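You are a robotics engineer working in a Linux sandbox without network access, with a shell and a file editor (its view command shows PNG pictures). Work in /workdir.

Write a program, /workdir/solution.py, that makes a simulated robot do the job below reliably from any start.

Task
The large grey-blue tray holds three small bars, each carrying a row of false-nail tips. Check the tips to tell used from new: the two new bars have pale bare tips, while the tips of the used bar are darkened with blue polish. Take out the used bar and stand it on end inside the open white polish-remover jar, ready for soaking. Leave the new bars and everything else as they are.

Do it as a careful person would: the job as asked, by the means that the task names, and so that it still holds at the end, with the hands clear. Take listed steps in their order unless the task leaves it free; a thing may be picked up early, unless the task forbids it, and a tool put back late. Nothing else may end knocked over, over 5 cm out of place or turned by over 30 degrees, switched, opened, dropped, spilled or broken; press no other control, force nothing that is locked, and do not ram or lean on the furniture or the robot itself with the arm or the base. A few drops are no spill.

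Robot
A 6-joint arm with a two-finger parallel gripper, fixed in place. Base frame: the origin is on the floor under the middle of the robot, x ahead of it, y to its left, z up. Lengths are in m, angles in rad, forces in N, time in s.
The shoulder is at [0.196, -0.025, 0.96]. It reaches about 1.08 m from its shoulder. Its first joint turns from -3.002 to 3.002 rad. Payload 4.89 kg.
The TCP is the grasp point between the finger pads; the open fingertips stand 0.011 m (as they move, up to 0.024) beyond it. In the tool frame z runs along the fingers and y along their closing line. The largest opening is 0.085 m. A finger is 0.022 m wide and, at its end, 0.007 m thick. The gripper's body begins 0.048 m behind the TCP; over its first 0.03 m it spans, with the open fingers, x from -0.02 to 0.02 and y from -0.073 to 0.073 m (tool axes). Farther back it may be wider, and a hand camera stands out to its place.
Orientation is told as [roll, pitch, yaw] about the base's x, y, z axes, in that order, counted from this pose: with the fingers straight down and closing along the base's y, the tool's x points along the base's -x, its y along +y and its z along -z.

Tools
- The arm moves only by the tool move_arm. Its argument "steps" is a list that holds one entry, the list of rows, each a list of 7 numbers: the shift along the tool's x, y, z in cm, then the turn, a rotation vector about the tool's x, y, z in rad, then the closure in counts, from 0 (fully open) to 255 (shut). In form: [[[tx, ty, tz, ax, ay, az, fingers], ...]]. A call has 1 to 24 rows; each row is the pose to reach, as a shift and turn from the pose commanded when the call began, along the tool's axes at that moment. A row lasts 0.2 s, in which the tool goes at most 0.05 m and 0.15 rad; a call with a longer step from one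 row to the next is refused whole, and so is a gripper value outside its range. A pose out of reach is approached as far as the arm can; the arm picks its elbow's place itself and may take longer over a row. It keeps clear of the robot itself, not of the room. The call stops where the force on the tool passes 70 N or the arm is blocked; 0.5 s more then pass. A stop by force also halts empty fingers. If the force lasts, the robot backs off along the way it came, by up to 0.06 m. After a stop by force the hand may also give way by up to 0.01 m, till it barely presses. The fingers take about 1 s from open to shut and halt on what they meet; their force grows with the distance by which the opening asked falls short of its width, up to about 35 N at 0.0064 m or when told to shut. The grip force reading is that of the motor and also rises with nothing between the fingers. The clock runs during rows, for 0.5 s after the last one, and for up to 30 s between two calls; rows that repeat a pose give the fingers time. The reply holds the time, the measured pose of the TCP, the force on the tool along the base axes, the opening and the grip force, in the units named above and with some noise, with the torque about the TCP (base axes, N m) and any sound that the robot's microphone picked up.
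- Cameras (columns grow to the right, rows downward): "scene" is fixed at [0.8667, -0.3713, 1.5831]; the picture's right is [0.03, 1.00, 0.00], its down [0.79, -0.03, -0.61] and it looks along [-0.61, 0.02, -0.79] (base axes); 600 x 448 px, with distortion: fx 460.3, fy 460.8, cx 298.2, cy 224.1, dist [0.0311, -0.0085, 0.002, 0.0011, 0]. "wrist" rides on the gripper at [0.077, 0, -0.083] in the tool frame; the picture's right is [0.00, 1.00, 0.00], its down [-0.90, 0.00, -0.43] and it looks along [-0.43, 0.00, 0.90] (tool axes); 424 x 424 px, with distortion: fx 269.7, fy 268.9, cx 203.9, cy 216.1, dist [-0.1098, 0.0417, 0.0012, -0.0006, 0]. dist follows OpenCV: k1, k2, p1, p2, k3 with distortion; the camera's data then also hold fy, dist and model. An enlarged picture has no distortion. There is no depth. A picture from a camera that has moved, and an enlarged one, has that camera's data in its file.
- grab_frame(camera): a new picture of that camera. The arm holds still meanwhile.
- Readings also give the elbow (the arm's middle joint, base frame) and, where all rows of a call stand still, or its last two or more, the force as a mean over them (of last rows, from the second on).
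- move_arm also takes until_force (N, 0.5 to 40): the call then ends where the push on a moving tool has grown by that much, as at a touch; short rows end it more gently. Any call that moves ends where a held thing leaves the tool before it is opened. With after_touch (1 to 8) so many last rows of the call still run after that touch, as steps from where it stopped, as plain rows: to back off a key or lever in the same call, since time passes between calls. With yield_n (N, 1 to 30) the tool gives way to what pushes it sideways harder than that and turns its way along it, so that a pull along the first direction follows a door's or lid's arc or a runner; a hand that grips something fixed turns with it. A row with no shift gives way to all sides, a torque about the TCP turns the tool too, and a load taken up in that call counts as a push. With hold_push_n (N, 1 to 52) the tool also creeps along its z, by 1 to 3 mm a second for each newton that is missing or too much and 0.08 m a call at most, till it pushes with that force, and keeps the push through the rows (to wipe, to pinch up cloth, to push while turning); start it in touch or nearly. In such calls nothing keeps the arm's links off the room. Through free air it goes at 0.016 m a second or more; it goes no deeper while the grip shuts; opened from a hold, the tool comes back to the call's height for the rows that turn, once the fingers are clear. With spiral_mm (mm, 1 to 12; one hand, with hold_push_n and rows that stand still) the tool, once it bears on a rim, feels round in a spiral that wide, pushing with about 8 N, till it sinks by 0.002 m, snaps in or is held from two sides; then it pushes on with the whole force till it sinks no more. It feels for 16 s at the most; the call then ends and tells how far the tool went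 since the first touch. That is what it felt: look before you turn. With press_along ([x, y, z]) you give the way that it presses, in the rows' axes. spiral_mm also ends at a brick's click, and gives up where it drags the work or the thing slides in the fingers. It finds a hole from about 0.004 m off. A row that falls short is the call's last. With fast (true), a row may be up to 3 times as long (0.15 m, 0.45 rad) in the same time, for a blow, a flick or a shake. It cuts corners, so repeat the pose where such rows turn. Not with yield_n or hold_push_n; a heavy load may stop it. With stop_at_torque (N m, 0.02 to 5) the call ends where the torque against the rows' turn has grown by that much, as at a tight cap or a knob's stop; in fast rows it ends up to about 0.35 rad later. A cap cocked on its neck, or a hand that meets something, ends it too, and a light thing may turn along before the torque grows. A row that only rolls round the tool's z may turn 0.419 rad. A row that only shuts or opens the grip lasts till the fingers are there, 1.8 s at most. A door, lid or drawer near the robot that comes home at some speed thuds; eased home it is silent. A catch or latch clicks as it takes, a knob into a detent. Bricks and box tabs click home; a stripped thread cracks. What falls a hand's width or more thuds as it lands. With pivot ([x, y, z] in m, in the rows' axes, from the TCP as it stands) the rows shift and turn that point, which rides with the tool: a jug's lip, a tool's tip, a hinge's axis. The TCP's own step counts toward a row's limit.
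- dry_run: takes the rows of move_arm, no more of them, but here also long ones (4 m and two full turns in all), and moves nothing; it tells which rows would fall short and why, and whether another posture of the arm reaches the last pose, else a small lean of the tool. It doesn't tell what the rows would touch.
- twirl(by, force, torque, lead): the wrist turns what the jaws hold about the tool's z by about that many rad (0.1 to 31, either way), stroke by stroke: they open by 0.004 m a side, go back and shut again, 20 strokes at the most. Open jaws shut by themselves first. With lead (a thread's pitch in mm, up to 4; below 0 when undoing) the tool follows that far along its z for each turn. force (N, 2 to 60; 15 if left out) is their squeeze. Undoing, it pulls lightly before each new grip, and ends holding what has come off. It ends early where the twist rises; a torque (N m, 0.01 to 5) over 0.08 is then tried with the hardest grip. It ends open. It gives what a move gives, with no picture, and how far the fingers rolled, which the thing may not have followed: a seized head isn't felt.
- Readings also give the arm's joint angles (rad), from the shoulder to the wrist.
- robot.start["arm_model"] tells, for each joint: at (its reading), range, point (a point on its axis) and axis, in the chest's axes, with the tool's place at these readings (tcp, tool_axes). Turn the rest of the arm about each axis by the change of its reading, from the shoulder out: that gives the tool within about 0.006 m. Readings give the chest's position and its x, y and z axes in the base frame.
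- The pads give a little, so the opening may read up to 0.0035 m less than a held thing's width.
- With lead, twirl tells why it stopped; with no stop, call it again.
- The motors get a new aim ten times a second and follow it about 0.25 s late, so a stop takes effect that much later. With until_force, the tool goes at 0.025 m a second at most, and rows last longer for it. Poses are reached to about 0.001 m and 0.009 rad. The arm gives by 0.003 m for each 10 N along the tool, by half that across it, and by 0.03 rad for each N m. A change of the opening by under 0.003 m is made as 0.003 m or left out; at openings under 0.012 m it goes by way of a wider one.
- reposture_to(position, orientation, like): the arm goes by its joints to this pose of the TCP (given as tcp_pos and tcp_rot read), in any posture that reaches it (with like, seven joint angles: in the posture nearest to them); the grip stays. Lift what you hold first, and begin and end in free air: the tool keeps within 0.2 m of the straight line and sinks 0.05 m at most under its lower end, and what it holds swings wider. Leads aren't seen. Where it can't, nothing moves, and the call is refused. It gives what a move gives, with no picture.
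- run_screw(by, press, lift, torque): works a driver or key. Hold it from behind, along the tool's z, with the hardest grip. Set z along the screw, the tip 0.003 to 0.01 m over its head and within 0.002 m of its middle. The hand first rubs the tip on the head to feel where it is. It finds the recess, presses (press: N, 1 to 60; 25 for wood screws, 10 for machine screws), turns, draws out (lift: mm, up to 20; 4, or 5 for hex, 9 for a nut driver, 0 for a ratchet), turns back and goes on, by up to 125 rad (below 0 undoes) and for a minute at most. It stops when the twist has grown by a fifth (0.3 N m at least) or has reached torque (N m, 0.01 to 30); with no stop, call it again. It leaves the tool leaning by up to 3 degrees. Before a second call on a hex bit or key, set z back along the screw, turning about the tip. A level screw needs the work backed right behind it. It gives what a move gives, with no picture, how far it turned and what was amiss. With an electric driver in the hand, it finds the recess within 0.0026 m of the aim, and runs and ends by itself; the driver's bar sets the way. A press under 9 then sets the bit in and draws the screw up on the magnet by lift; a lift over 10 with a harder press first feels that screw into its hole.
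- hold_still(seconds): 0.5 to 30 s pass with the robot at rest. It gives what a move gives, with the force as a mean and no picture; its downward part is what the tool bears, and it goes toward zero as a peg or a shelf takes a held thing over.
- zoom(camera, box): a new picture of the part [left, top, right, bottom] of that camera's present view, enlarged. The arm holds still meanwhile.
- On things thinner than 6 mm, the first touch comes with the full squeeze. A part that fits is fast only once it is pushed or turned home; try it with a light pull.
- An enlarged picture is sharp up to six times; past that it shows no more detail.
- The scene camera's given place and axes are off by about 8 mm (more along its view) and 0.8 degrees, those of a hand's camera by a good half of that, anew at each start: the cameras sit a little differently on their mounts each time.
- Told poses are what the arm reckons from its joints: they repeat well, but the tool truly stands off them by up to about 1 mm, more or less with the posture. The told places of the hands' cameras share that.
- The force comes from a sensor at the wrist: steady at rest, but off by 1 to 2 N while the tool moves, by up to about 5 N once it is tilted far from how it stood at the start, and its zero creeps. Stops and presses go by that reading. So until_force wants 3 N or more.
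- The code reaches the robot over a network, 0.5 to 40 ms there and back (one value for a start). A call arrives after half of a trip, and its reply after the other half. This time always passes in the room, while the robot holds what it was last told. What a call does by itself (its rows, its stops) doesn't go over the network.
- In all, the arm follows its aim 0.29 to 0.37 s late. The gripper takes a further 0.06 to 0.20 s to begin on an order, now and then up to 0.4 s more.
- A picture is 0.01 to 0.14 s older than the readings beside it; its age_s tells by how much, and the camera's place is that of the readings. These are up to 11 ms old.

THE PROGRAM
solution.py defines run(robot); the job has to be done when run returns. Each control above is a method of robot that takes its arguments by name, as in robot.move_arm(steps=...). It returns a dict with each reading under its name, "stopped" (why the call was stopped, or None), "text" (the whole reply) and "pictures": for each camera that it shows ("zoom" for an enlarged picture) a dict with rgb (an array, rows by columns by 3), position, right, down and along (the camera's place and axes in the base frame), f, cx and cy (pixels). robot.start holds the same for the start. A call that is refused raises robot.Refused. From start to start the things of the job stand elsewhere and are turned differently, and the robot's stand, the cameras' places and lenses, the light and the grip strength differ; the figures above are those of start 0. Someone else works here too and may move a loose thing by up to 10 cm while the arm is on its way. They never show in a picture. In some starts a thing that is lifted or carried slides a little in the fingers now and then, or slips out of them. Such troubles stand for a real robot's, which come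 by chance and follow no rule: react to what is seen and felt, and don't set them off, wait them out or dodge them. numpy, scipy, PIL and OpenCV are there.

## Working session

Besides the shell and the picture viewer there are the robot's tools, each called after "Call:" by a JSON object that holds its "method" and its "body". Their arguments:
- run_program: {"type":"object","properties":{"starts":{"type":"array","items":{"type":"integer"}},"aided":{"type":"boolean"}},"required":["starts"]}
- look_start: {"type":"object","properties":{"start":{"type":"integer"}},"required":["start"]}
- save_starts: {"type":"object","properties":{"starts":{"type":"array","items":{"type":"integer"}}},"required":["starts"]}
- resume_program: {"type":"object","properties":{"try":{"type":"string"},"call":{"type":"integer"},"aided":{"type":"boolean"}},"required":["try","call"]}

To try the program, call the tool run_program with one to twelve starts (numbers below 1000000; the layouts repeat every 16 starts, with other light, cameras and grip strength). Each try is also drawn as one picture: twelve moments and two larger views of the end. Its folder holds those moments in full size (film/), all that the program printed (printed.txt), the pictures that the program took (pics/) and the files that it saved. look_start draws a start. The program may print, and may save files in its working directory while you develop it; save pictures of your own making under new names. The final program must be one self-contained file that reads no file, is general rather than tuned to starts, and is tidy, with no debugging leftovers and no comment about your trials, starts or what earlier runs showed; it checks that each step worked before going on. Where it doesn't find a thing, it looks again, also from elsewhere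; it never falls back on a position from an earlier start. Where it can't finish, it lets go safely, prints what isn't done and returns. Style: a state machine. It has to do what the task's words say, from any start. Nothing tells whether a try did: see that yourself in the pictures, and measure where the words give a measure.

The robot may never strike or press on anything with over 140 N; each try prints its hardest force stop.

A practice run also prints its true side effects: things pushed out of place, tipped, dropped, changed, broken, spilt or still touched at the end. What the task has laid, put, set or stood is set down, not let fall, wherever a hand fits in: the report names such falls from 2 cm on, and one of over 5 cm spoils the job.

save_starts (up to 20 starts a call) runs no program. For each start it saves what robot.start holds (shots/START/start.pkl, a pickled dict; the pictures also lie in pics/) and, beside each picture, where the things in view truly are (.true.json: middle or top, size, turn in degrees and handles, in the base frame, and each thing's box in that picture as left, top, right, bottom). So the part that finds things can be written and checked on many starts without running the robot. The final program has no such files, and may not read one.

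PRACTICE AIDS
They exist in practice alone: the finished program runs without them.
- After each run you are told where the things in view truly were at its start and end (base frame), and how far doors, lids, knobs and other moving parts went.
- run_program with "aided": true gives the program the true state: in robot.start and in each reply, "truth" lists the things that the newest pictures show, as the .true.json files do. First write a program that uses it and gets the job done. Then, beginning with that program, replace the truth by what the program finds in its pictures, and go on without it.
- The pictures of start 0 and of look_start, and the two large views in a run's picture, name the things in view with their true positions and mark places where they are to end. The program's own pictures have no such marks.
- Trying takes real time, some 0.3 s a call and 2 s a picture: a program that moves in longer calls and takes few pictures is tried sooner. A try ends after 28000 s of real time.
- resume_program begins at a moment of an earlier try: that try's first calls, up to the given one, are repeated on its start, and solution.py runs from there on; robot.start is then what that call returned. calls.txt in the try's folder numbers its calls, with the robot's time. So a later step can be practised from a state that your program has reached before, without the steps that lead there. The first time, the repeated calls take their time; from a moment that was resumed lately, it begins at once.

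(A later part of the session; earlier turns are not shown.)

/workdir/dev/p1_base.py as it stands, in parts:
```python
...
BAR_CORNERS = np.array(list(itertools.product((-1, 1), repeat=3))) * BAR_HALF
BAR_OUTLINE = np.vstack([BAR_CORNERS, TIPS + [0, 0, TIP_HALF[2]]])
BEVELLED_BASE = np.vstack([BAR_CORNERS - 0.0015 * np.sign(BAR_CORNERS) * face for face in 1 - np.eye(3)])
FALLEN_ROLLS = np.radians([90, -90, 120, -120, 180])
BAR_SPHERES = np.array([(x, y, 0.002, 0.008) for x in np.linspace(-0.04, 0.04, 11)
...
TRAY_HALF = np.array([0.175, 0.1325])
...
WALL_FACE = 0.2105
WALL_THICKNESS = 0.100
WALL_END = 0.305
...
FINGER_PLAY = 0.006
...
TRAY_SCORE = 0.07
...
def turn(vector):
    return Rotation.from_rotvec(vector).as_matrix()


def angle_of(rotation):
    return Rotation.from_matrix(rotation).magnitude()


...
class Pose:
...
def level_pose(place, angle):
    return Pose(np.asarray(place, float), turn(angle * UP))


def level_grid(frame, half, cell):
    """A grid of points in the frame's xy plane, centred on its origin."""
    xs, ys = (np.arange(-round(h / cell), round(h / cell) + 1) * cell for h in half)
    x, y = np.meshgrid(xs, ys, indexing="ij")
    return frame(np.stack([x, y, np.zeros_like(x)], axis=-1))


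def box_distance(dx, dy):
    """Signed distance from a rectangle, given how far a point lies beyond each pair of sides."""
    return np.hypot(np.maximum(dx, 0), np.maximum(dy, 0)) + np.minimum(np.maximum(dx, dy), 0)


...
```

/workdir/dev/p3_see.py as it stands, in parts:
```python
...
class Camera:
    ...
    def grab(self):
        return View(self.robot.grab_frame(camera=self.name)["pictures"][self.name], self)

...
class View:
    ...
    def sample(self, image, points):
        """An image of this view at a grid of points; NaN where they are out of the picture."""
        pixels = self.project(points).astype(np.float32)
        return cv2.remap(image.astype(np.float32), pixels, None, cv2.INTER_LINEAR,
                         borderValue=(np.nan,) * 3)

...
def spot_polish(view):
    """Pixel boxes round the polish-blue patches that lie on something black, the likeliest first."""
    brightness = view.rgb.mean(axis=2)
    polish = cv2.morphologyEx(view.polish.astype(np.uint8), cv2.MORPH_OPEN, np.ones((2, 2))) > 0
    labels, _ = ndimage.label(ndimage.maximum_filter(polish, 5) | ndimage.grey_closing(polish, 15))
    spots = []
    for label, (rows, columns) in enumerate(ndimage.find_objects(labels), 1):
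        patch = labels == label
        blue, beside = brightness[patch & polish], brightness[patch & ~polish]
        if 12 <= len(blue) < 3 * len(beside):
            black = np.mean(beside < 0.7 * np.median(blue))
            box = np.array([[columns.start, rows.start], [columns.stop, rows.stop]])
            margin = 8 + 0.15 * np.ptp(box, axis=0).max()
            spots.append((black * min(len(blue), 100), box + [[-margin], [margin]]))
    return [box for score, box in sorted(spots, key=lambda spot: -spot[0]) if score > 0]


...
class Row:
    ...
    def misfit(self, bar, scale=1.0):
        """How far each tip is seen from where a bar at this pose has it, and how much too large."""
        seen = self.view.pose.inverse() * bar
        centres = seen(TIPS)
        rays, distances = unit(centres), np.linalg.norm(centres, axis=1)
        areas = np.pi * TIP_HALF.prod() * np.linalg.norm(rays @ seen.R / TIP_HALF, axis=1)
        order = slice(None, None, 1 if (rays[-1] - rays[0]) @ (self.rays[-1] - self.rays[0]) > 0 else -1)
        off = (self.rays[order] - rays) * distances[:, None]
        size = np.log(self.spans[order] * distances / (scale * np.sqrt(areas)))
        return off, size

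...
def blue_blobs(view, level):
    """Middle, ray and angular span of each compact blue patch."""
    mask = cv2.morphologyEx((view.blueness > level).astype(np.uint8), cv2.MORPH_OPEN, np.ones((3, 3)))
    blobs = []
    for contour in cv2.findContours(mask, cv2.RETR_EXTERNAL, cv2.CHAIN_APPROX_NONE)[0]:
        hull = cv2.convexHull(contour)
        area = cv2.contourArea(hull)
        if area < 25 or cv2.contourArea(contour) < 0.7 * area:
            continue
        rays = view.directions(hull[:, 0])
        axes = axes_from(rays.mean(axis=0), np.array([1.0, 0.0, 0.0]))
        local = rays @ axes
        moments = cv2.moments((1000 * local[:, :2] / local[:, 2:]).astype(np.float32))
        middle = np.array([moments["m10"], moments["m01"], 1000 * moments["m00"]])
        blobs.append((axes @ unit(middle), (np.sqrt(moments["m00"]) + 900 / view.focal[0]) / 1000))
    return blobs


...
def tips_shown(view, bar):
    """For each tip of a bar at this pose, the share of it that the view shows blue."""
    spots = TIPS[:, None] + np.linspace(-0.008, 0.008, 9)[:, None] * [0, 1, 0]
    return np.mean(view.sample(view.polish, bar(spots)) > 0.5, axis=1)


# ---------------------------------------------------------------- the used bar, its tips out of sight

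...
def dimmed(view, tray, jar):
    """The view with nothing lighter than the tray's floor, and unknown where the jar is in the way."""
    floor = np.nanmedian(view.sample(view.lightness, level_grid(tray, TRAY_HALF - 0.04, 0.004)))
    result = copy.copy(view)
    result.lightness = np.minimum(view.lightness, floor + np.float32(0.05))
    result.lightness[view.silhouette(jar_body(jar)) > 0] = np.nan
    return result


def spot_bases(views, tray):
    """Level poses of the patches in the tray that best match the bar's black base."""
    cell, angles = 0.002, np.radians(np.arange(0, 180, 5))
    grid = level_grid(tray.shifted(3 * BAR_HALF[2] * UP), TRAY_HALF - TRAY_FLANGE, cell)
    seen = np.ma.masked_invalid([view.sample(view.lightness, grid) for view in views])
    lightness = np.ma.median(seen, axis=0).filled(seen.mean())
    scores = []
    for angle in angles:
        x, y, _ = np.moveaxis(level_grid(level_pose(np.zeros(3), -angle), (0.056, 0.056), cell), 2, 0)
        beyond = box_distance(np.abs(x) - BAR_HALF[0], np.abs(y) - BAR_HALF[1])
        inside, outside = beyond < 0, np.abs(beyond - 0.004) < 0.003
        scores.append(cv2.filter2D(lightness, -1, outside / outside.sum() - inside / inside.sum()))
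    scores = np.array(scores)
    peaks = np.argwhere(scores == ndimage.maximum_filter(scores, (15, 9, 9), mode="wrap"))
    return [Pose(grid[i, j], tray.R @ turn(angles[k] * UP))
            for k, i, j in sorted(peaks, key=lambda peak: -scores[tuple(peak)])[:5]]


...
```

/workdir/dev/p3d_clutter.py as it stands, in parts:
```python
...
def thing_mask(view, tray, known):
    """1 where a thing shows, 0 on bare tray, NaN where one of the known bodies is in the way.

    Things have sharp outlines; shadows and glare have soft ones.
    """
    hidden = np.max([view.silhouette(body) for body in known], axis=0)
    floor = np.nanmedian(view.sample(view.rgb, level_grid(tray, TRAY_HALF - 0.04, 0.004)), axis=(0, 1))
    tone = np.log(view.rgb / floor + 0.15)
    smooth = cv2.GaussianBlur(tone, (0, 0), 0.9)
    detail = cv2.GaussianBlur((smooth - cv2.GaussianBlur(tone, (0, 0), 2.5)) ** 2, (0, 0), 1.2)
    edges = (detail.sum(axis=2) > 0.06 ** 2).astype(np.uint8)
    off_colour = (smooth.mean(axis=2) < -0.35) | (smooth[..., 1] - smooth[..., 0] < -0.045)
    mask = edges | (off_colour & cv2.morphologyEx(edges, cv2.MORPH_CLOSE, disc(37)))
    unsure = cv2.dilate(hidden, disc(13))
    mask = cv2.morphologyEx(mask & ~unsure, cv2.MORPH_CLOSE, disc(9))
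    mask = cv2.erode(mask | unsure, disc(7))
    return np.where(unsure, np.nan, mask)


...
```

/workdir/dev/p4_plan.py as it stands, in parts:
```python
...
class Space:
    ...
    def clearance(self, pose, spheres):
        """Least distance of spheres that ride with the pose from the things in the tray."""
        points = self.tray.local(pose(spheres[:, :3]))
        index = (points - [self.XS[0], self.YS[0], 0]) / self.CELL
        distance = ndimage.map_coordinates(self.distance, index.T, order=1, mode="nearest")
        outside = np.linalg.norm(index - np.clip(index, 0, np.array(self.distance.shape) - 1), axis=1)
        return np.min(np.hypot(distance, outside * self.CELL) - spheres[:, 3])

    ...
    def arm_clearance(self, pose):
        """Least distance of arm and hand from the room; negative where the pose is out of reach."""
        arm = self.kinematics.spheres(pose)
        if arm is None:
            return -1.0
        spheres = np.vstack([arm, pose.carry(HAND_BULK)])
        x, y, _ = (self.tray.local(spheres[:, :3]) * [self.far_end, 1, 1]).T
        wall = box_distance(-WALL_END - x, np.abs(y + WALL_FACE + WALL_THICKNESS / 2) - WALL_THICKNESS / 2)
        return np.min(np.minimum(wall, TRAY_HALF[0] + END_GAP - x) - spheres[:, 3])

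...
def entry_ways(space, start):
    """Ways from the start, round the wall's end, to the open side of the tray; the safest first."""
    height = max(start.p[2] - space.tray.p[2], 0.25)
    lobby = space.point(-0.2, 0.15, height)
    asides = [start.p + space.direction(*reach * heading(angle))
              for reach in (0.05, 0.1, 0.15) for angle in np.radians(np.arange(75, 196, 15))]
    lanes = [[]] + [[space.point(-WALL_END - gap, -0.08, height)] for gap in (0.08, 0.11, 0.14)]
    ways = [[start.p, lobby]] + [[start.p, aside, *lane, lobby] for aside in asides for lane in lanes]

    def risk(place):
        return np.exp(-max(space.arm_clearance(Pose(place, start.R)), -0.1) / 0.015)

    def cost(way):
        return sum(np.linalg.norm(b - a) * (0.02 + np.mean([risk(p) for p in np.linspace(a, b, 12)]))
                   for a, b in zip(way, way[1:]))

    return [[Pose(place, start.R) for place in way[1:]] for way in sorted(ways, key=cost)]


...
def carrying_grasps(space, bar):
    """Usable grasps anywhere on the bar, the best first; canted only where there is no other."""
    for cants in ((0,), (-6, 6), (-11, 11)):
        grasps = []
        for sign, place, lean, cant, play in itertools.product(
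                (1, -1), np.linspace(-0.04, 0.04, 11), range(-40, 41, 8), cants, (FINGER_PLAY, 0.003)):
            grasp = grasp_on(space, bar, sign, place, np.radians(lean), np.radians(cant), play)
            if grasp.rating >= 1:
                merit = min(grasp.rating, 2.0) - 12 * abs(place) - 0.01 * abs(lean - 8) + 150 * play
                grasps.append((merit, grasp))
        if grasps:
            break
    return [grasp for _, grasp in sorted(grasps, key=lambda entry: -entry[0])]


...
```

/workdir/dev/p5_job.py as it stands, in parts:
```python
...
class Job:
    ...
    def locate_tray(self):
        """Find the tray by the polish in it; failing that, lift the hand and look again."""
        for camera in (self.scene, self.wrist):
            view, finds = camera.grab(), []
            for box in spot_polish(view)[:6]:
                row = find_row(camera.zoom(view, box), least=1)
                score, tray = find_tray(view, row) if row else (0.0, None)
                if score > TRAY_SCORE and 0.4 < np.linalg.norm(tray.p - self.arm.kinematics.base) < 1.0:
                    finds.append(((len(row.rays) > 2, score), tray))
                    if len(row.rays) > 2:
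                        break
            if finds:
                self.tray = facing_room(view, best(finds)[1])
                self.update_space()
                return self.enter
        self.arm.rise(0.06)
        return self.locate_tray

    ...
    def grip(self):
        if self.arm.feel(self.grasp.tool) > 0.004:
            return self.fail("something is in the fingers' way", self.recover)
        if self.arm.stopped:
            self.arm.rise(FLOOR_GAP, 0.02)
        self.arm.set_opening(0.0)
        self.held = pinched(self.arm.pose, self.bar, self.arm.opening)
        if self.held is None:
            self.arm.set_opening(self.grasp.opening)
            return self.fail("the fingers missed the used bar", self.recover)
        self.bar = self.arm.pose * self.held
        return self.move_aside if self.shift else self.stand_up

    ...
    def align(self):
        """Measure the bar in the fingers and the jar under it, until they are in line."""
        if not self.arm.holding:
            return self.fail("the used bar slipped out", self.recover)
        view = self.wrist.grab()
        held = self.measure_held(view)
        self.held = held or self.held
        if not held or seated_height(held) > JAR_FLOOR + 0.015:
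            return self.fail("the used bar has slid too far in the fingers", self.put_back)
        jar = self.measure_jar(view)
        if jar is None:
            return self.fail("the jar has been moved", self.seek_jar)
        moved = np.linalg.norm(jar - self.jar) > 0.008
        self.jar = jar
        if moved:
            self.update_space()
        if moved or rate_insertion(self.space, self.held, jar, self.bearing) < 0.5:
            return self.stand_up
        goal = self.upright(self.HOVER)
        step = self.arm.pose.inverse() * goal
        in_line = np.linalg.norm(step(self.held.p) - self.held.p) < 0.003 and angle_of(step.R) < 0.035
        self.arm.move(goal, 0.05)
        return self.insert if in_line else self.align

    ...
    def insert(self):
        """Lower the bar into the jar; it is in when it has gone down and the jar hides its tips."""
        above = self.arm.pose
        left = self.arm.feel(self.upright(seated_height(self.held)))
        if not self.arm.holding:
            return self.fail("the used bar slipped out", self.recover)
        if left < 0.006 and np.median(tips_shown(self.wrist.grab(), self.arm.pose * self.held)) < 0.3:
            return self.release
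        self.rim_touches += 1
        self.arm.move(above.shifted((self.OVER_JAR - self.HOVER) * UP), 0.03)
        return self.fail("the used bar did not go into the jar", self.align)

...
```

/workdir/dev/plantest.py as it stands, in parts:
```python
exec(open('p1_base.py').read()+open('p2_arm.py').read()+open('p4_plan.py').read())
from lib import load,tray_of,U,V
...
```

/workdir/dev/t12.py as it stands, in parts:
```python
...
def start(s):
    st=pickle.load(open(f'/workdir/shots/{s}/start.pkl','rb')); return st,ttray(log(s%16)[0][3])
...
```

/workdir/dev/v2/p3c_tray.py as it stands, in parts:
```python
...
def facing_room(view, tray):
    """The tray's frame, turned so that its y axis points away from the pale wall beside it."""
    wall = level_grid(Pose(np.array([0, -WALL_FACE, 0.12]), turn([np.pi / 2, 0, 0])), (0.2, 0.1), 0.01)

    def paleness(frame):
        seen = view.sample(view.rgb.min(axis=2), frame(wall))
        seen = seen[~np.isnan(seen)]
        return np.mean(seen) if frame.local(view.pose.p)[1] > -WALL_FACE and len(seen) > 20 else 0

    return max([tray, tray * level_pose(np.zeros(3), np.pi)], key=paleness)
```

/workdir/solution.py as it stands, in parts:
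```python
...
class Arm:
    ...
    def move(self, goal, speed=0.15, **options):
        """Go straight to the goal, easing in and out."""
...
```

```bash
cd /workdir/dev && cp ../solution.py before_wrap.py && python3 - <<'PY'
def rep(f, a, b):
    s=open(f).read()
    assert s.count(a)==1, (f,a,s.count(a))
    open(f,'w').write(s.replace(a,b))
rep('p1_base.py','BEVELLED_BASE = np.vstack([BAR_CORNERS - 0.0015 * np.sign(BAR_CORNERS) * face for face in 1 - np.eye(3)])',
 'BEVELLED_BASE = np.vstack([BAR_CORNERS - 0.0015 * np.sign(BAR_CORNERS) * face\n                           for face in 1 - np.eye(3)])')
rep('p3_see.py','"""Pixel boxes round the polish-blue patches that lie on something black, the likeliest first."""','"""Pixel boxes round the polish-blue patches that lie on something black, likeliest first."""')
rep('p3_see.py','        order = slice(None, None, 1 if (rays[-1] - rays[0]) @ (self.rays[-1] - self.rays[0]) > 0 else -1)',
 '        same_way = (rays[-1] - rays[0]) @ (self.rays[-1] - self.rays[0]) > 0\n        order = slice(None, None, 1 if same_way else -1)')
rep('p3_see.py','    mask = cv2.morphologyEx((view.blueness > level).astype(np.uint8), cv2.MORPH_OPEN, np.ones((3, 3)))',
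 '    blue = (view.blueness > level).astype(np.uint8)\n    mask = cv2.morphologyEx(blue, cv2.MORPH_OPEN, np.ones((3, 3)))')
rep('p3_see.py','# ---------------------------------------------------------------- the used bar, its tips out of sight','# ---------------------------------------------------------------- the used bar, tips out of sight')
rep('p3_see.py','"""The view with nothing lighter than the tray\'s floor, and unknown where the jar is in the way."""','"""The view with nothing lighter than the tray\'s floor, and unknown where the jar hides it."""')
rep('p3_see.py','        x, y, _ = np.moveaxis(level_grid(level_pose(np.zeros(3), -angle), (0.056, 0.056), cell), 2, 0)',
 '        turned = level_pose(np.zeros(3), -angle)\n        x, y, _ = np.moveaxis(level_grid(turned, (0.056, 0.056), cell), 2, 0)')
rep('p3c_tray.py','    wall = level_grid(Pose(np.array([0, -WALL_FACE, 0.12]), turn([np.pi / 2, 0, 0])), (0.2, 0.1), 0.01)',
 '    face = Pose(np.array([0, -WALL_FACE, 0.12]), turn([np.pi / 2, 0, 0]))\n    wall = level_grid(face, (0.2, 0.1), 0.01)')
rep('p3d_clutter.py','    floor = np.nanmedian(view.sample(view.rgb, level_grid(tray, TRAY_HALF - 0.04, 0.004)), axis=(0, 1))',
 '    middle = level_grid(tray, TRAY_HALF - 0.04, 0.004)\n    floor = np.nanmedian(view.sample(view.rgb, middle), axis=(0, 1))')
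rep('p4_plan.py','        outside = np.linalg.norm(index - np.clip(index, 0, np.array(self.distance.shape) - 1), axis=1)',
 '        last = np.array(self.distance.shape) - 1\n        outside = np.linalg.norm(index - np.clip(index, 0, last), axis=1)')
rep('p4_plan.py','        wall = box_distance(-WALL_END - x, np.abs(y + WALL_FACE + WALL_THICKNESS / 2) - WALL_THICKNESS / 2)',
 '        across = np.abs(y + WALL_FACE + WALL_THICKNESS / 2) - WALL_THICKNESS / 2\n        wall = box_distance(-WALL_END - x, across)')
rep('p4_plan.py','    ways = [[start.p, lobby]] + [[start.p, aside, *lane, lobby] for aside in asides for lane in lanes]',
 '    ways = [[start.p, lobby]]\n    ways += [[start.p, aside, *lane, lobby] for aside in asides for lane in lanes]')
rep('p4_plan.py','        return sum(np.linalg.norm(b - a) * (0.02 + np.mean([risk(p) for p in np.linspace(a, b, 12)]))',
 '        return sum(np.linalg.norm(b - a) * (0.02 + np.mean([*map(risk, np.linspace(a, b, 12))]))')
rep('p4_plan.py','                (1, -1), np.linspace(-0.04, 0.04, 11), range(-40, 41, 8), cants, (FINGER_PLAY, 0.003)):',
 '                (1, -1), np.linspace(-0.04, 0.04, 11), range(-40, 41, 8), cants,\n                (FINGER_PLAY, 0.003)):')
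rep('p5_job.py','                if score > TRAY_SCORE and 0.4 < np.linalg.norm(tray.p - self.arm.kinematics.base) < 1.0:',
 '                if score > TRAY_SCORE and 0.4 < np.linalg.norm(tray.p - shoulder) < 1.0:')
rep('p5_job.py','        for camera in (self.scene, self.wrist):\n','        shoulder = self.arm.kinematics.base\n        for camera in (self.scene, self.wrist):\n')
rep('p5_job.py','        in_line = np.linalg.norm(step(self.held.p) - self.held.p) < 0.003 and angle_of(step.R) < 0.035\n        self.arm.move(goal, 0.05)\n        return self.insert if in_line else self.align',
 '        off = np.linalg.norm(step(self.held.p) - self.held.p)\n        self.arm.move(goal, 0.05)\n        return self.insert if off < 0.003 and angle_of(step.R) < 0.035 else self.align')
rep('p5_job.py','        if left < 0.006 and np.median(tips_shown(self.wrist.grab(), self.arm.pose * self.held)) < 0.3:',
 '        bar = self.arm.pose * self.held\n        if left < 0.006 and np.median(tips_shown(self.wrist.grab(), bar)) < 0.3:')
PY
./build.sh final; grep -n '.\{101,\}' ../solution.py; diff before_wrap.py ../solution.py | head -150; python3 -m pyflakes ../solution.py 2>&1 | head
```

```text
1407 /workdir/solution.py
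32c32,33
< BEVELLED_BASE = np.vstack([BAR_CORNERS - 0.0015 * np.sign(BAR_CORNERS) * face for face in 1 - np.eye(3)])
---
> BEVELLED_BASE = np.vstack([BAR_CORNERS - 0.0015 * np.sign(BAR_CORNERS) * face
>                            for face in 1 - np.eye(3)])
397c398
<     """Pixel boxes round the polish-blue patches that lie on something black, the likeliest first."""
---
>     """Pixel boxes round the polish-blue patches that lie on something black, likeliest first."""
427c428,429
<         order = slice(None, None, 1 if (rays[-1] - rays[0]) @ (self.rays[-1] - self.rays[0]) > 0 else -1)
---
>         same_way = (rays[-1] - rays[0]) @ (self.rays[-1] - self.rays[0]) > 0
>         order = slice(None, None, 1 if same_way else -1)
448c450,451
<     mask = cv2.morphologyEx((view.blueness > level).astype(np.uint8), cv2.MORPH_OPEN, np.ones((3, 3)))
---
>     blue = (view.blueness > level).astype(np.uint8)
>     mask = cv2.morphologyEx(blue, cv2.MORPH_OPEN, np.ones((3, 3)))
534c537
< # ---------------------------------------------------------------- the used bar, its tips out of sight
---
> # ---------------------------------------------------------------- the used bar, tips out of sight
593c596
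<     """The view with nothing lighter than the tray's floor, and unknown where the jar is in the way."""
---
>     """The view with nothing lighter than the tray's floor, and unknown where the jar hides it."""
609c612,613
<         x, y, _ = np.moveaxis(level_grid(level_pose(np.zeros(3), -angle), (0.056, 0.056), cell), 2, 0)
---
>         turned = level_pose(np.zeros(3), -angle)
>         x, y, _ = np.moveaxis(level_grid(turned, (0.056, 0.056), cell), 2, 0)
740c744,745
<     wall = level_grid(Pose(np.array([0, -WALL_FACE, 0.12]), turn([np.pi / 2, 0, 0])), (0.2, 0.1), 0.01)
---
>     face = Pose(np.array([0, -WALL_FACE, 0.12]), turn([np.pi / 2, 0, 0]))
>     wall = level_grid(face, (0.2, 0.1), 0.01)
762c767,768
<     floor = np.nanmedian(view.sample(view.rgb, level_grid(tray, TRAY_HALF - 0.04, 0.004)), axis=(0, 1))
---
>     middle = level_grid(tray, TRAY_HALF - 0.04, 0.004)
>     floor = np.nanmedian(view.sample(view.rgb, middle), axis=(0, 1))
826c832,833
<         outside = np.linalg.norm(index - np.clip(index, 0, np.array(self.distance.shape) - 1), axis=1)
---
>         last = np.array(self.distance.shape) - 1
>         outside = np.linalg.norm(index - np.clip(index, 0, last), axis=1)
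839c846,847
<         wall = box_distance(-WALL_END - x, np.abs(y + WALL_FACE + WALL_THICKNESS / 2) - WALL_THICKNESS / 2)
---
>         across = np.abs(y + WALL_FACE + WALL_THICKNESS / 2) - WALL_THICKNESS / 2
>         wall = box_distance(-WALL_END - x, across)
877c885,886
<     ways = [[start.p, lobby]] + [[start.p, aside, *lane, lobby] for aside in asides for lane in lanes]
---
>     ways = [[start.p, lobby]]
>     ways += [[start.p, aside, *lane, lobby] for aside in asides for lane in lanes]
883c892
<         return sum(np.linalg.norm(b - a) * (0.02 + np.mean([risk(p) for p in np.linspace(a, b, 12)]))
---
>         return sum(np.linalg.norm(b - a) * (0.02 + np.mean([*map(risk, np.linspace(a, b, 12))]))
964c973,974
<                 (1, -1), np.linspace(-0.04, 0.04, 11), range(-40, 41, 8), cants, (FINGER_PLAY, 0.003)):
---
>                 (1, -1), np.linspace(-0.04, 0.04, 11), range(-40, 41, 8), cants,
>                 (FINGER_PLAY, 0.003)):
1181a1192
>         shoulder = self.arm.kinematics.base
1187c1198
<                 if score > TRAY_SCORE and 0.4 < np.linalg.norm(tray.p - self.arm.kinematics.base) < 1.0:
---
>                 if score > TRAY_SCORE and 0.4 < np.linalg.norm(tray.p - shoulder) < 1.0:
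1327c1338
<         in_line = np.linalg.norm(step(self.held.p) - self.held.p) < 0.003 and angle_of(step.R) < 0.035
---
>         off = np.linalg.norm(step(self.held.p) - self.held.p)
1329c1340
<         return self.insert if in_line else self.align
---
>         return self.insert if off < 0.003 and angle_of(step.R) < 0.035 else self.align
1346c1357,1358
<         if left < 0.006 and np.median(tips_shown(self.wrist.grab(), self.arm.pose * self.held)) < 0.3:
---
>         bar = self.arm.pose * self.held
>         if left < 0.006 and np.median(tips_shown(self.wrist.grab(), bar)) < 0.3:
python3.13: No module named pyflakes
```

Call:
{"method": "run_program", "body": {"starts": [1000,1001,1002,1003,1004,1005,1006,1007], "aided": false}}

```text
start 1000: the program ran to its end; ended at 69 s after 52 calls; force stops 0; side effects: none; picture: runs/023_start1000/film.png
truly, at the start (base frame, m): used tip bar middle [0.502, -0.417, 0.855], turned 45.0 degrees; powder case middle [0.474, -0.264, 0.871], turned -45.0 degrees; lipstick cap middle [0.381, -0.352, 0.898], turned -45.0 degrees; nail remover jar middle [0.419, -0.4, 0.886], turned 69.0 degrees; plastic tray middle [0.507, -0.405, 0.862], turned -45.0 degrees; lipstick middle [0.381, -0.352, 0.879], turned -45.0 degrees; bare tip bar middle [0.615, -0.431, 0.855], turned -45.0 degrees; bare tip bar middle [0.538, -0.509, 0.855], turned -45.0 degrees; face mask box middle [0.803, -0.336, 0.824], turned -51.0 degrees; plastic mug middle [0.792, -0.426, 0.848], turned 125.0 degrees
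truly, at the end (base frame, m): used tip bar middle [0.419, -0.396, 0.896], turned -112.0 degrees; remover jar top [0.419, -0.4, 0.85], turned 69.0 degrees; lipstick cap middle [0.381, -0.352, 0.898], turned -45.0 degrees; nail remover jar middle [0.419, -0.4, 0.886], turned 69.0 degrees; lipstick middle [0.381, -0.352, 0.879], turned -45.0 degrees; powder case middle [0.474, -0.264, 0.871], turned -45.0 degrees; plastic tray middle [0.507, -0.405, 0.862], turned -45.0 degrees; bare tip bar middle [0.538, -0.509, 0.855], turned -45.0 degrees; bare tip bar middle [0.615, -0.431, 0.855], turned -45.0 degrees; lid middle [0.559, -0.672, 0.852], turned -45.0 degrees
truly, parts that move: keepsake box lid turns from 0 (shut) to 125 (open) degrees: -0 at the start, -0 to -0 on the way, -0 at the end
Done: the used bar stands on end in the jar.

start 1001: the program ran to its end; ended at 135 s after 96 calls; force stops 0; side effects: none; picture: runs/023_start1001/film.png
truly, at the start (base frame, m): used tip bar middle [0.538, -0.452, 0.855], turned 45.0 degrees; remover jar top [0.556, -0.345, 0.85], turned -144.0 degrees; nail remover jar middle [0.556, -0.345, 0.886], turned -144.0 degrees; lipstick cap middle [0.416, -0.387, 0.898], turned -45.0 degrees; powder case middle [0.509, -0.3, 0.871], turned -45.0 degrees; lipstick middle [0.416, -0.387, 0.879], turned -45.0 degrees; plastic tray middle [0.543, -0.44, 0.862], turned -45.0 degrees; bare tip bar middle [0.651, -0.466, 0.855], turned -45.0 degrees; bare tip bar middle [0.573, -0.544, 0.855], turned -45.0 degrees; plastic mug middle [0.827, -0.462, 0.848], turned 125.0 degrees; face mask box middle [0.838, -0.371, 0.824], turned -51.0 degrees; lid middle [0.594, -0.707, 0.852], turned -45.0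 degrees
truly, at the end (base frame, m): used tip bar middle [0.559, -0.343, 0.896], turned 32.0 degrees; remover jar top [0.556, -0.345, 0.85], turned -144.0 degrees; nail remover jar middle [0.556, -0.345, 0.886], turned -144.0 degrees; powder case middle [0.509, -0.3, 0.871], turned -45.0 degrees; lipstick cap middle [0.416, -0.387, 0.898], turned -45.0 degrees; plastic tray middle [0.543, -0.44, 0.862], turned -45.0 degrees; lipstick middle [0.416, -0.387, 0.879], turned -45.0 degrees; bare tip bar middle [0.651, -0.466, 0.855], turned -45.0 degrees; bare tip bar middle [0.573, -0.544, 0.855], turned -45.0 degrees; face mask box middle [0.838, -0.371, 0.824], turned -51.0 degrees; plastic mug middle [0.827, -0.462, 0.848], turned 125.0 degrees
Done: the used bar stands on end in the jar.

start 1002: the program ran to its end; ended at 115 s after 84 calls; force stops 0; side effects: none; picture: runs/023_start1002/film.png
truly, at the start (base frame, m): used tip bar middle [0.573, -0.417, 0.855], turned 45.0 degrees; remover jar top [0.516, -0.376, 0.85], turned 117.0 degrees; powder case middle [0.544, -0.264, 0.871], turned -45.0 degrees
truly, at the end (base frame, m): used tip bar middle [0.518, -0.375, 0.896], turned -48.0 degrees; remover jar top [0.516, -0.376, 0.85], turned 117.0 degrees; lipstick cap middle [0.451, -0.352, 0.898], turned -45.0 degrees; nail remover jar middle [0.516, -0.376, 0.886], turned 117.0 degrees; powder case middle [0.544, -0.264, 0.871], turned -45.0 degrees; lipstick middle [0.451, -0.352, 0.879], turned -45.0 degrees; plastic tray middle [0.578, -0.405, 0.862], turned -45.0 degrees; bare tip bar middle [0.686, -0.431, 0.855], turned -45.0 degrees; bare tip bar middle [0.608, -0.509, 0.855], turned -45.0 degrees; lid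 middle [0.629, -0.672, 0.852], turned -45.0 degrees
Done: the used bar stands on end in the jar.

start 1003: the program ran to its end; ended at 70 s after 53 calls; force stops 0; side effects: none; picture: runs/023_start1003/film.png
truly, at the start (base frame, m): used tip bar middle [0.573, -0.488, 0.855], turned 45.0 degrees; remover jar top [0.485, -0.48, 0.85], turned -175.0 degrees; lipstick cap middle [0.451, -0.423, 0.898], turned -45.0 degrees; lipstick middle [0.451, -0.423, 0.879], turned -45.0 degrees; nail remover jar middle [0.485, -0.48, 0.886], turned -175.0 degrees; powder case middle [0.545, -0.335, 0.871], turned -45.0 degrees; plastic tray middle [0.578, -0.476, 0.862], turned -45.0 degrees; bare tip bar middle [0.608, -0.58, 0.855], turned -45.0 degrees
truly, at the end (base frame, m): used tip bar middle [0.485, -0.478, 0.896], turned 9.0 degrees; remover jar top [0.485, -0.48, 0.85], turned -175.0 degrees; lipstick cap middle [0.451, -0.423, 0.898], turned -45.0 degrees; nail remover jar middle [0.485, -0.48, 0.886], turned -175.0 degrees; lipstick middle [0.451, -0.423, 0.879], turned -45.0 degrees; powder case middle [0.545, -0.335, 0.871], turned -45.0 degrees; plastic tray middle [0.578, -0.476, 0.862], turned -45.0 degrees; bare tip bar middle [0.608, -0.58, 0.855], turned -45.0 degrees; bare tip bar middle [0.686, -0.502, 0.855], turned -45.0 degrees; lid middle [0.63, -0.742, 0.852], turned -45.0 degrees
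Done: the used bar stands on end in the jar.

start 1004: the program ran to its end; ended at 150 s after 99 calls; force stops 0; side effects: none; picture: runs/023_start1004/film.png
truly, at the start (base frame, m): used tip bar middle [0.502, -0.417, 0.855], turned 45.0 degrees; remover jar top [0.426, -0.409, 0.85], turned 45.0 degrees; powder case middle [0.474, -0.264, 0.871], turned -45.0 degrees
truly, at the end (base frame, m): used tip bar middle [0.426, -0.407, 0.896], turned -133.0 degrees; remover jar top [0.426, -0.409, 0.85], turned 45.0 degrees; lipstick cap middle [0.38, -0.352, 0.898], turned -45.0 degrees; nail remover jar middle [0.426, -0.409, 0.886], turned 45.0 degrees; lipstick middle [0.38, -0.352, 0.879], turned -45.0 degrees; plastic tray middle [0.507, -0.405, 0.862], turned -45.0 degrees; powder case middle [0.474, -0.264, 0.871], turned -45.0 degrees; bare tip bar middle [0.537, -0.509, 0.855], turned -45.0 degrees; bare tip bar middle [0.615, -0.431, 0.855], turned -45.0 degrees; lid middle [0.559, -0.672, 0.852], turned -45.0 degrees; comic book middle [0.393, -0.431, 0.662], turned 135.0 degrees; comic book middle [0.408, -0.445, 0.662], turned 135.0 degrees; comic book middle [0.375, -0.42, 0.662], turned 135.0 degrees; comic book middle [0.366, -0.4, 0.662], turned 135.0 degrees; comic book middle [0.419, -0.464, 0.662], turned 135.0 degrees; comic book middle [0.438, -0.473, 0.662], turned 135.0 degrees
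Done: the used bar stands on end in the jar.

start 1005: the program ran to its end; ended at 97 s after 68 calls; force stops 0; side effects: none; picture: runs/023_start1005/film.png
truly, at the start (base frame, m): used tip bar middle [0.573, -0.488, 0.855], turned 45.0 degrees; remover jar top [0.552, -0.413, 0.85], turned 135.0 degrees; lipstick cap middle [0.451, -0.423, 0.898], turned -45.0 degrees; nail remover jar middle [0.552, -0.413, 0.886], turned 135.0 degrees; powder case middle [0.545, -0.335, 0.871], turned -45.0 degrees; lipstick middle [0.451, -0.423, 0.879], turned -45.0 degrees; plastic tray middle [0.578, -0.476, 0.862], turned -45.0 degrees; bare tip bar middle [0.686, -0.502, 0.855], turned -45.0 degrees; bare tip bar middle [0.608, -0.58, 0.855], turned -45.0 degrees
truly, at the end (base frame, m): used tip bar middle [0.552, -0.411, 0.896], turned -32.0 degrees; remover jar top [0.552, -0.413, 0.85], turned 135.0 degrees; nail remover jar middle [0.552, -0.413, 0.886], turned 135.0 degrees; powder case middle [0.545, -0.335, 0.871], turned -45.0 degrees; lipstick cap middle [0.451, -0.423, 0.898], turned -45.0 degrees; lipstick middle [0.451, -0.423, 0.879], turned -45.0 degrees; plastic tray middle [0.578, -0.476, 0.862], turned -45.0 degrees; bare tip bar middle [0.686, -0.502, 0.855], turned -45.0 degrees; bare tip bar middle [0.608, -0.58, 0.855], turned -45.0 degrees; comic book middle [0.437, -0.471, 0.662], turned 135.0 degrees; lid middle [0.63, -0.742, 0.852], turned -45.0 degrees; comic book middle [0.464, -0.502, 0.662], turned 135.0 degrees; comic book middle [0.479, -0.516, 0.662], turned 135.0 degrees; comic book middle [0.446, -0.491, 0.662], turned 135.0 degrees; comic book middle [0.49, -0.534, 0.662], turned 135.0 degrees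; comic book middle [0.509, -0.544, 0.662], turned 135.0 degrees
Done: the used bar stands on end in the jar.

start 1006: the program ran to its end; ended at 109 s after 69 calls; force stops 0; side effects: none; picture: runs/023_start1006/film.png
truly, at the start (base frame, m): used tip bar middle [0.502, -0.417, 0.855], turned 45.0 degrees; remover jar top [0.511, -0.327, 0.85], turned -36.0 degrees; powder case middle [0.474, -0.264, 0.871], turned -45.0 degrees
truly, at the end (base frame, m): used tip bar middle [0.512, -0.322, 0.896], turned 111.0 degrees; remover jar top [0.511, -0.327, 0.85], turned -36.0 degrees; nail remover jar middle [0.511, -0.327, 0.886], turned -36.0 degrees; powder case middle [0.474, -0.264, 0.871], turned -45.0 degrees; lipstick cap middle [0.38, -0.352, 0.898], turned -45.0 degrees; plastic tray middle [0.507, -0.405, 0.862], turned -45.0 degrees; lipstick middle [0.38, -0.352, 0.879], turned -45.0 degrees; bare tip bar middle [0.615, -0.431, 0.855], turned -45.0 degrees; bare tip bar middle [0.537, -0.509, 0.855], turned -45.0 degrees; face mask box middle [0.803, -0.336, 0.824], turned -51.0 degrees; plastic mug middle [0.792, -0.427, 0.848], turned 125.0 degrees; lid middle [0.559, -0.672, 0.852], turned -45.0 degrees; comic book middle [0.366, -0.4, 0.662], turned 135.0 degrees; comic book middle [0.393, -0.431, 0.662], turned 135.0 degrees; comic book middle [0.408, -0.445, 0.662], turned 135.0 degrees; comic book middle [0.375, -0.42, 0.662], turned 135.0 degrees
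Done: the used bar stands on end in the jar.

start 1007: the program ran to its end; ended at 119 s after 85 calls; force stops 0; side effects: none; picture: runs/023_start1007/film.png
truly, at the start (base frame, m): used tip bar middle [0.573, -0.488, 0.855], turned 45.0 degrees; remover jar top [0.524, -0.445, 0.85], turned 123.0 degrees; powder case middle [0.545, -0.335, 0.871], turned -45.0 degrees
truly, at the end (base frame, m): used tip bar middle [0.524, -0.444, 0.896], turned -49.0 degrees; remover jar top [0.524, -0.445, 0.85], turned 123.0 degrees; lipstick cap middle [0.451, -0.423, 0.898], turned -45.0 degrees; nail remover jar middle [0.524, -0.445, 0.886], turned 123.0 degrees; powder case middle [0.545, -0.335, 0.871], turned -45.0 degrees; lipstick middle [0.451, -0.423, 0.879], turned -45.0 degrees; plastic tray middle [0.578, -0.476, 0.862], turned -45.0 degrees; bare tip bar middle [0.686, -0.502, 0.855], turned -45.0 degrees; bare tip bar middle [0.608, -0.58, 0.855], turned -45.0 degrees; lid middle [0.63, -0.742, 0.852], turned -45.0 degrees
Done: the used bar stands on end in the jar.
```

Call:
{"method": "run_program", "body": {"starts": [1008,1009,1010,1011,1012,1013,1014,1015], "aided": false}}

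```text
start 1008: the program ran to its end; ended at 281 s after 191 calls; force stops 0; side effects: none; picture: runs/024_start1008/film.png
truly, at the start (base frame, m): used tip bar middle [0.608, -0.453, 0.855], turned 45.0 degrees; remover jar top [0.602, -0.376, 0.85], turned 135.0 degrees; powder case middle [0.58, -0.3, 0.871], turned -45.0 degrees
truly, at the end (base frame, m): used tip bar middle [0.602, -0.373, 0.896], turned -26.0 degrees; remover jar top [0.603, -0.376, 0.85], turned 135.0 degrees; nail remover jar middle [0.603, -0.376, 0.886], turned 135.0 degrees; powder case middle [0.58, -0.3, 0.871], turned -45.0 degrees; lipstick cap middle [0.486, -0.387, 0.898], turned -45.0 degrees; plastic tray middle [0.613, -0.441, 0.862], turned -45.0 degrees; lipstick middle [0.486, -0.387, 0.879], turned -45.0 degrees; bare tip bar middle [0.721, -0.467, 0.855], turned -45.0 degrees; bare tip bar middle [0.643, -0.544, 0.855], turned -45.0 degrees; face mask box middle [0.909, -0.371, 0.824], turned -51.0 degrees; lid middle [0.665, -0.707, 0.852], turned -45.0 degrees
truly, parts that move: keepsake box lid turns from 0 (shut) to 125 (open) degrees: -0 at the start, -0 to -0 on the way, -0 at the end
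Done: the used bar stands on end in the jar.

start 1009: the program ran to its end; ended at 70 s after 52 calls; force stops 0; side effects: none; picture: runs/024_start1009/film.png
truly, at the start (base frame, m): used tip bar middle [0.502, -0.417, 0.855], turned 45.0 degrees; powder case middle [0.474, -0.264, 0.871], turned -45.0 degrees; lipstick cap middle [0.381, -0.352, 0.898], turned -45.0 degrees; plastic tray middle [0.507, -0.405, 0.862], turned -45.0 degrees; bare tip bar middle [0.615, -0.431, 0.855], turned -45.0 degrees; nail remover jar middle [0.421, -0.397, 0.886], turned -55.0 degrees; lipstick middle [0.381, -0.352, 0.879], turned -45.0 degrees; face mask box middle [0.803, -0.336, 0.824], turned -51.0 degrees; plastic mug middle [0.792, -0.426, 0.848], turned 125.0 degrees; bare tip bar middle [0.538, -0.509, 0.855], turned -45.0 degrees
truly, at the end (base frame, m): used tip bar middle [0.423, -0.394, 0.896], turned 105.0 degrees; remover jar top [0.421, -0.397, 0.85], turned -55.0 degrees; lipstick cap middle [0.381, -0.352, 0.898], turned -45.0 degrees; nail remover jar middle [0.421, -0.397, 0.886], turned -55.0 degrees; lipstick middle [0.381, -0.352, 0.879], turned -45.0 degrees; powder case middle [0.474, -0.264, 0.871], turned -45.0 degrees; plastic tray middle [0.507, -0.405, 0.862], turned -45.0 degrees; bare tip bar middle [0.538, -0.509, 0.855], turned -45.0 degrees; bare tip bar middle [0.615, -0.431, 0.855], turned -45.0 degrees; lid middle [0.559, -0.672, 0.852], turned -45.0 degrees
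Done: the used bar stands on end in the jar.

start 1010: the program ran to its end; ended at 168 s after 118 calls; force stops 0; side effects: none; picture: runs/024_start1010/film.png
truly, at the start (base frame, m): used tip bar middle [0.538, -0.382, 0.855], turned 45.0 degrees; remover jar top [0.48, -0.341, 0.85], turned 59.0 degrees; powder case middle [0.509, -0.229, 0.871], turned -45.0 degrees
truly, at the end (base frame, m): used tip bar middle [0.48, -0.339, 0.896], turned -115.0 degrees; remover jar top [0.48, -0.341, 0.85], turned 59.0 degrees; lipstick cap middle [0.416, -0.317, 0.898], turned -45.0 degrees; nail remover jar middle [0.48, -0.341, 0.886], turned 59.0 degrees; powder case middle [0.509, -0.229, 0.871], turned -45.0 degrees; lipstick middle [0.416, -0.317, 0.879], turned -45.0 degrees; plastic tray middle [0.542, -0.37, 0.862], turned -45.0 degrees; bare tip bar middle [0.651, -0.396, 0.855], turned -45.0 degrees; bare tip bar middle [0.573, -0.474, 0.855], turned -45.0 degrees; lid middle [0.594, -0.636, 0.852], turned -45.0 degrees; comic book middle [0.402, -0.365, 0.662], turned 135.0 degrees; comic book middle [0.429, -0.396, 0.662], turned 135.0 degrees; comic book middle [0.411, -0.385, 0.662], turned 135.0 degrees; comic book middle [0.444, -0.41, 0.662], turned 135.0 degrees; comic book middle [0.454, -0.428, 0.662], turned 135.0 degrees; comic book middle [0.474, -0.438, 0.662], turned 135.0 degrees
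Done: the used bar stands on end in the jar.

start 1011: the program ran to its end; ended at 71 s after 53 calls; force stops 0; side effects: none; picture: runs/024_start1011/film.png
truly, at the start (base frame, m): used tip bar middle [0.502, -0.417, 0.855], turned 45.0 degrees; powder case middle [0.474, -0.264, 0.871], turned -45.0 degrees
truly, at the end (base frame, m): used tip bar middle [0.429, -0.403, 0.896], turned 33.0 degrees; remover jar top [0.429, -0.404, 0.85], turned -146.0 degrees; lipstick cap middle [0.381, -0.352, 0.898], turned -45.0 degrees; nail remover jar middle [0.429, -0.404, 0.886], turned -146.0 degrees; lipstick middle [0.381, -0.352, 0.879], turned -45.0 degrees; powder case middle [0.474, -0.264, 0.871], turned -45.0 degrees; plastic tray middle [0.507, -0.405, 0.862], turned -45.0 degrees; bare tip bar middle [0.538, -0.509, 0.855], turned -45.0 degrees; bare tip bar middle [0.615, -0.431, 0.855], turned -45.0 degrees; lid middle [0.559, -0.672, 0.852], turned -45.0 degrees
truly, parts that move: keepsake box lid turns from 0 (shut) to 125 (open) degrees: -0 at the start, -0 to -0 on the way, -0 at the end
Done: the used bar stands on end in the jar.

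start 1012: the program ran to its end; ended at 69 s after 52 calls; force stops 0; side effects: none; picture: runs/024_start1012/film.png
truly, at the start (base frame, m): used tip bar middle [0.573, -0.488, 0.855], turned 45.0 degrees; remover jar top [0.494, -0.471, 0.85], turned -171.0 degrees; powder case middle [0.544, -0.335, 0.871], turned -45.0 degrees
truly, at the end (base frame, m): used tip bar middle [0.497, -0.469, 0.896], turned 11.0 degrees; remover jar top [0.494, -0.471, 0.85], turned -171.0 degrees; lipstick cap middle [0.451, -0.423, 0.898], turned -45.0 degrees; nail remover jar middle [0.494, -0.471, 0.886], turned -171.0 degrees; lipstick middle [0.451, -0.423, 0.879], turned -45.0 degrees; powder case middle [0.544, -0.335, 0.871], turned -45.0 degrees; plastic tray middle [0.578, -0.476, 0.862], turned -45.0 degrees; bare tip bar middle [0.608, -0.58, 0.855], turned -45.0 degrees; bare tip bar middle [0.686, -0.502, 0.855], turned -45.0 degrees; lid middle [0.629, -0.742, 0.852], turned -45.0 degrees; comic book middle [0.464, -0.502, 0.662], turned 135.0 degrees; comic book middle [0.479, -0.516, 0.662], turned 135.0 degrees; comic book middle [0.437, -0.471, 0.662], turned 135.0 degrees; comic book middle [0.446, -0.491, 0.662], turned 135.0 degrees; comic book middle [0.489, -0.535, 0.662], turned 135.0 degrees; comic book middle [0.509, -0.544, 0.662], turned 135.0 degrees
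Done: the used bar stands on end in the jar.

start 1013: the program ran to its end; ended at 68 s after 52 calls; force stops 0; side effects: none; picture: runs/024_start1013/film.png
truly, at the start (base frame, m): used tip bar middle [0.573, -0.488, 0.855], turned 45.0 degrees; remover jar top [0.493, -0.387, 0.85], turned -128.0 degrees; powder case middle [0.545, -0.335, 0.871], turned -45.0 degrees; nail remover jar middle [0.493, -0.387, 0.886], turned -128.0 degrees; lipstick cap middle [0.451, -0.423, 0.898], turned -45.0 degrees; lipstick middle [0.451, -0.423, 0.879], turned -45.0 degrees; plastic tray middle [0.578, -0.476, 0.862], turned -45.0 degrees
truly, at the end (base frame, m): used tip bar middle [0.493, -0.385, 0.896], turned 55.0 degrees; remover jar top [0.493, -0.387, 0.85], turned -128.0 degrees; lipstick cap middle [0.451, -0.423, 0.898], turned -45.0 degrees; nail remover jar middle [0.493, -0.387, 0.886], turned -128.0 degrees; powder case middle [0.545, -0.335, 0.871], turned -45.0 degrees; lipstick middle [0.451, -0.423, 0.879], turned -45.0 degrees; plastic tray middle [0.578, -0.476, 0.862], turned -45.0 degrees; bare tip bar middle [0.686, -0.502, 0.855], turned -45.0 degrees; bare tip bar middle [0.608, -0.58, 0.855], turned -45.0 degrees; comic book middle [0.437, -0.471, 0.662], turned 135.0 degrees; comic book middle [0.446, -0.491, 0.662], turned 135.0 degrees; comic book middle [0.464, -0.502, 0.662], turned 135.0 degrees; comic book middle [0.479, -0.516, 0.662], turned 135.0 degrees; comic book middle [0.49, -0.534, 0.662], turned 135.0 degrees; comic book middle [0.509, -0.544, 0.662], turned 135.0 degrees
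Done: the used bar stands on end in the jar.

start 1014: the program ran to its end; ended at 196 s after 130 calls; force stops 0; side effects: none; picture: runs/024_start1014/film.png
truly, at the start (base frame, m): used tip bar middle [0.608, -0.453, 0.855], turned 45.0 degrees; remover jar top [0.559, -0.374, 0.85], turned 135.0 degrees; lipstick cap middle [0.486, -0.387, 0.898], turned -45.0 degrees; lipstick middle [0.486, -0.387, 0.879], turned -45.0 degrees
truly, at the end (base frame, m): used tip bar middle [0.559, -0.371, 0.896], turned -30.0 degrees; remover jar top [0.559, -0.374, 0.85], turned 135.0 degrees; nail remover jar middle [0.559, -0.374, 0.886], turned 135.0 degrees; lipstick cap middle [0.486, -0.387, 0.898], turned -45.0 degrees; powder case middle [0.58, -0.3, 0.871], turned -45.0 degrees; lipstick middle [0.486, -0.387, 0.879], turned -45.0 degrees; plastic tray middle [0.613, -0.441, 0.862], turned -45.0 degrees; bare tip bar middle [0.721, -0.467, 0.855], turned -45.0 degrees; bare tip bar middle [0.643, -0.544, 0.855], turned -45.0 degrees; lid middle [0.665, -0.707, 0.852], turned -45.0 degrees
truly, parts that move: keepsake box lid turns from 0 (shut) to 125 (open) degrees: -0 at the start, -0 to -0 on the way, -0 at the end
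Done: the used bar stands on end in the jar.

start 1015: the program ran to its end; ended at 93 s after 67 calls; force stops 0; side effects: none; picture: runs/024_start1015/film.png
truly, at the start (base frame, m): used tip bar middle [0.538, -0.523, 0.855], turned 45.0 degrees; remover jar top [0.56, -0.414, 0.85], turned -56.0 degrees; powder case middle [0.509, -0.37, 0.871], turned -45.0 degrees; lipstick cap middle [0.416, -0.458, 0.898], turned -45.0 degrees; nail remover jar middle [0.56, -0.414, 0.886], turned -56.0 degrees; lipstick middle [0.416, -0.458, 0.879], turned -45.0 degrees; plastic tray middle [0.543, -0.511, 0.862], turned -45.0 degrees; bare tip bar middle [0.651, -0.537, 0.855], turned -45.0 degrees; bare tip bar middle [0.573, -0.615, 0.855], turned -45.0 degrees
truly, at the end (base frame, m): used tip bar middle [0.561, -0.409, 0.896], turned 101.0 degrees; remover jar top [0.56, -0.414, 0.85], turned -56.0 degrees; nail remover jar middle [0.56, -0.414, 0.886], turned -56.0 degrees; powder case middle [0.509, -0.37, 0.871], turned -45.0 degrees; lipstick cap middle [0.416, -0.458, 0.898], turned -45.0 degrees; plastic tray middle [0.543, -0.511, 0.862], turned -45.0 degrees; lipstick middle [0.416, -0.458, 0.879], turned -45.0 degrees; bare tip bar middle [0.651, -0.537, 0.855], turned -45.0 degrees; bare tip bar middle [0.573, -0.615, 0.855], turned -45.0 degrees
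Done: the used bar stands on end in the jar.
```

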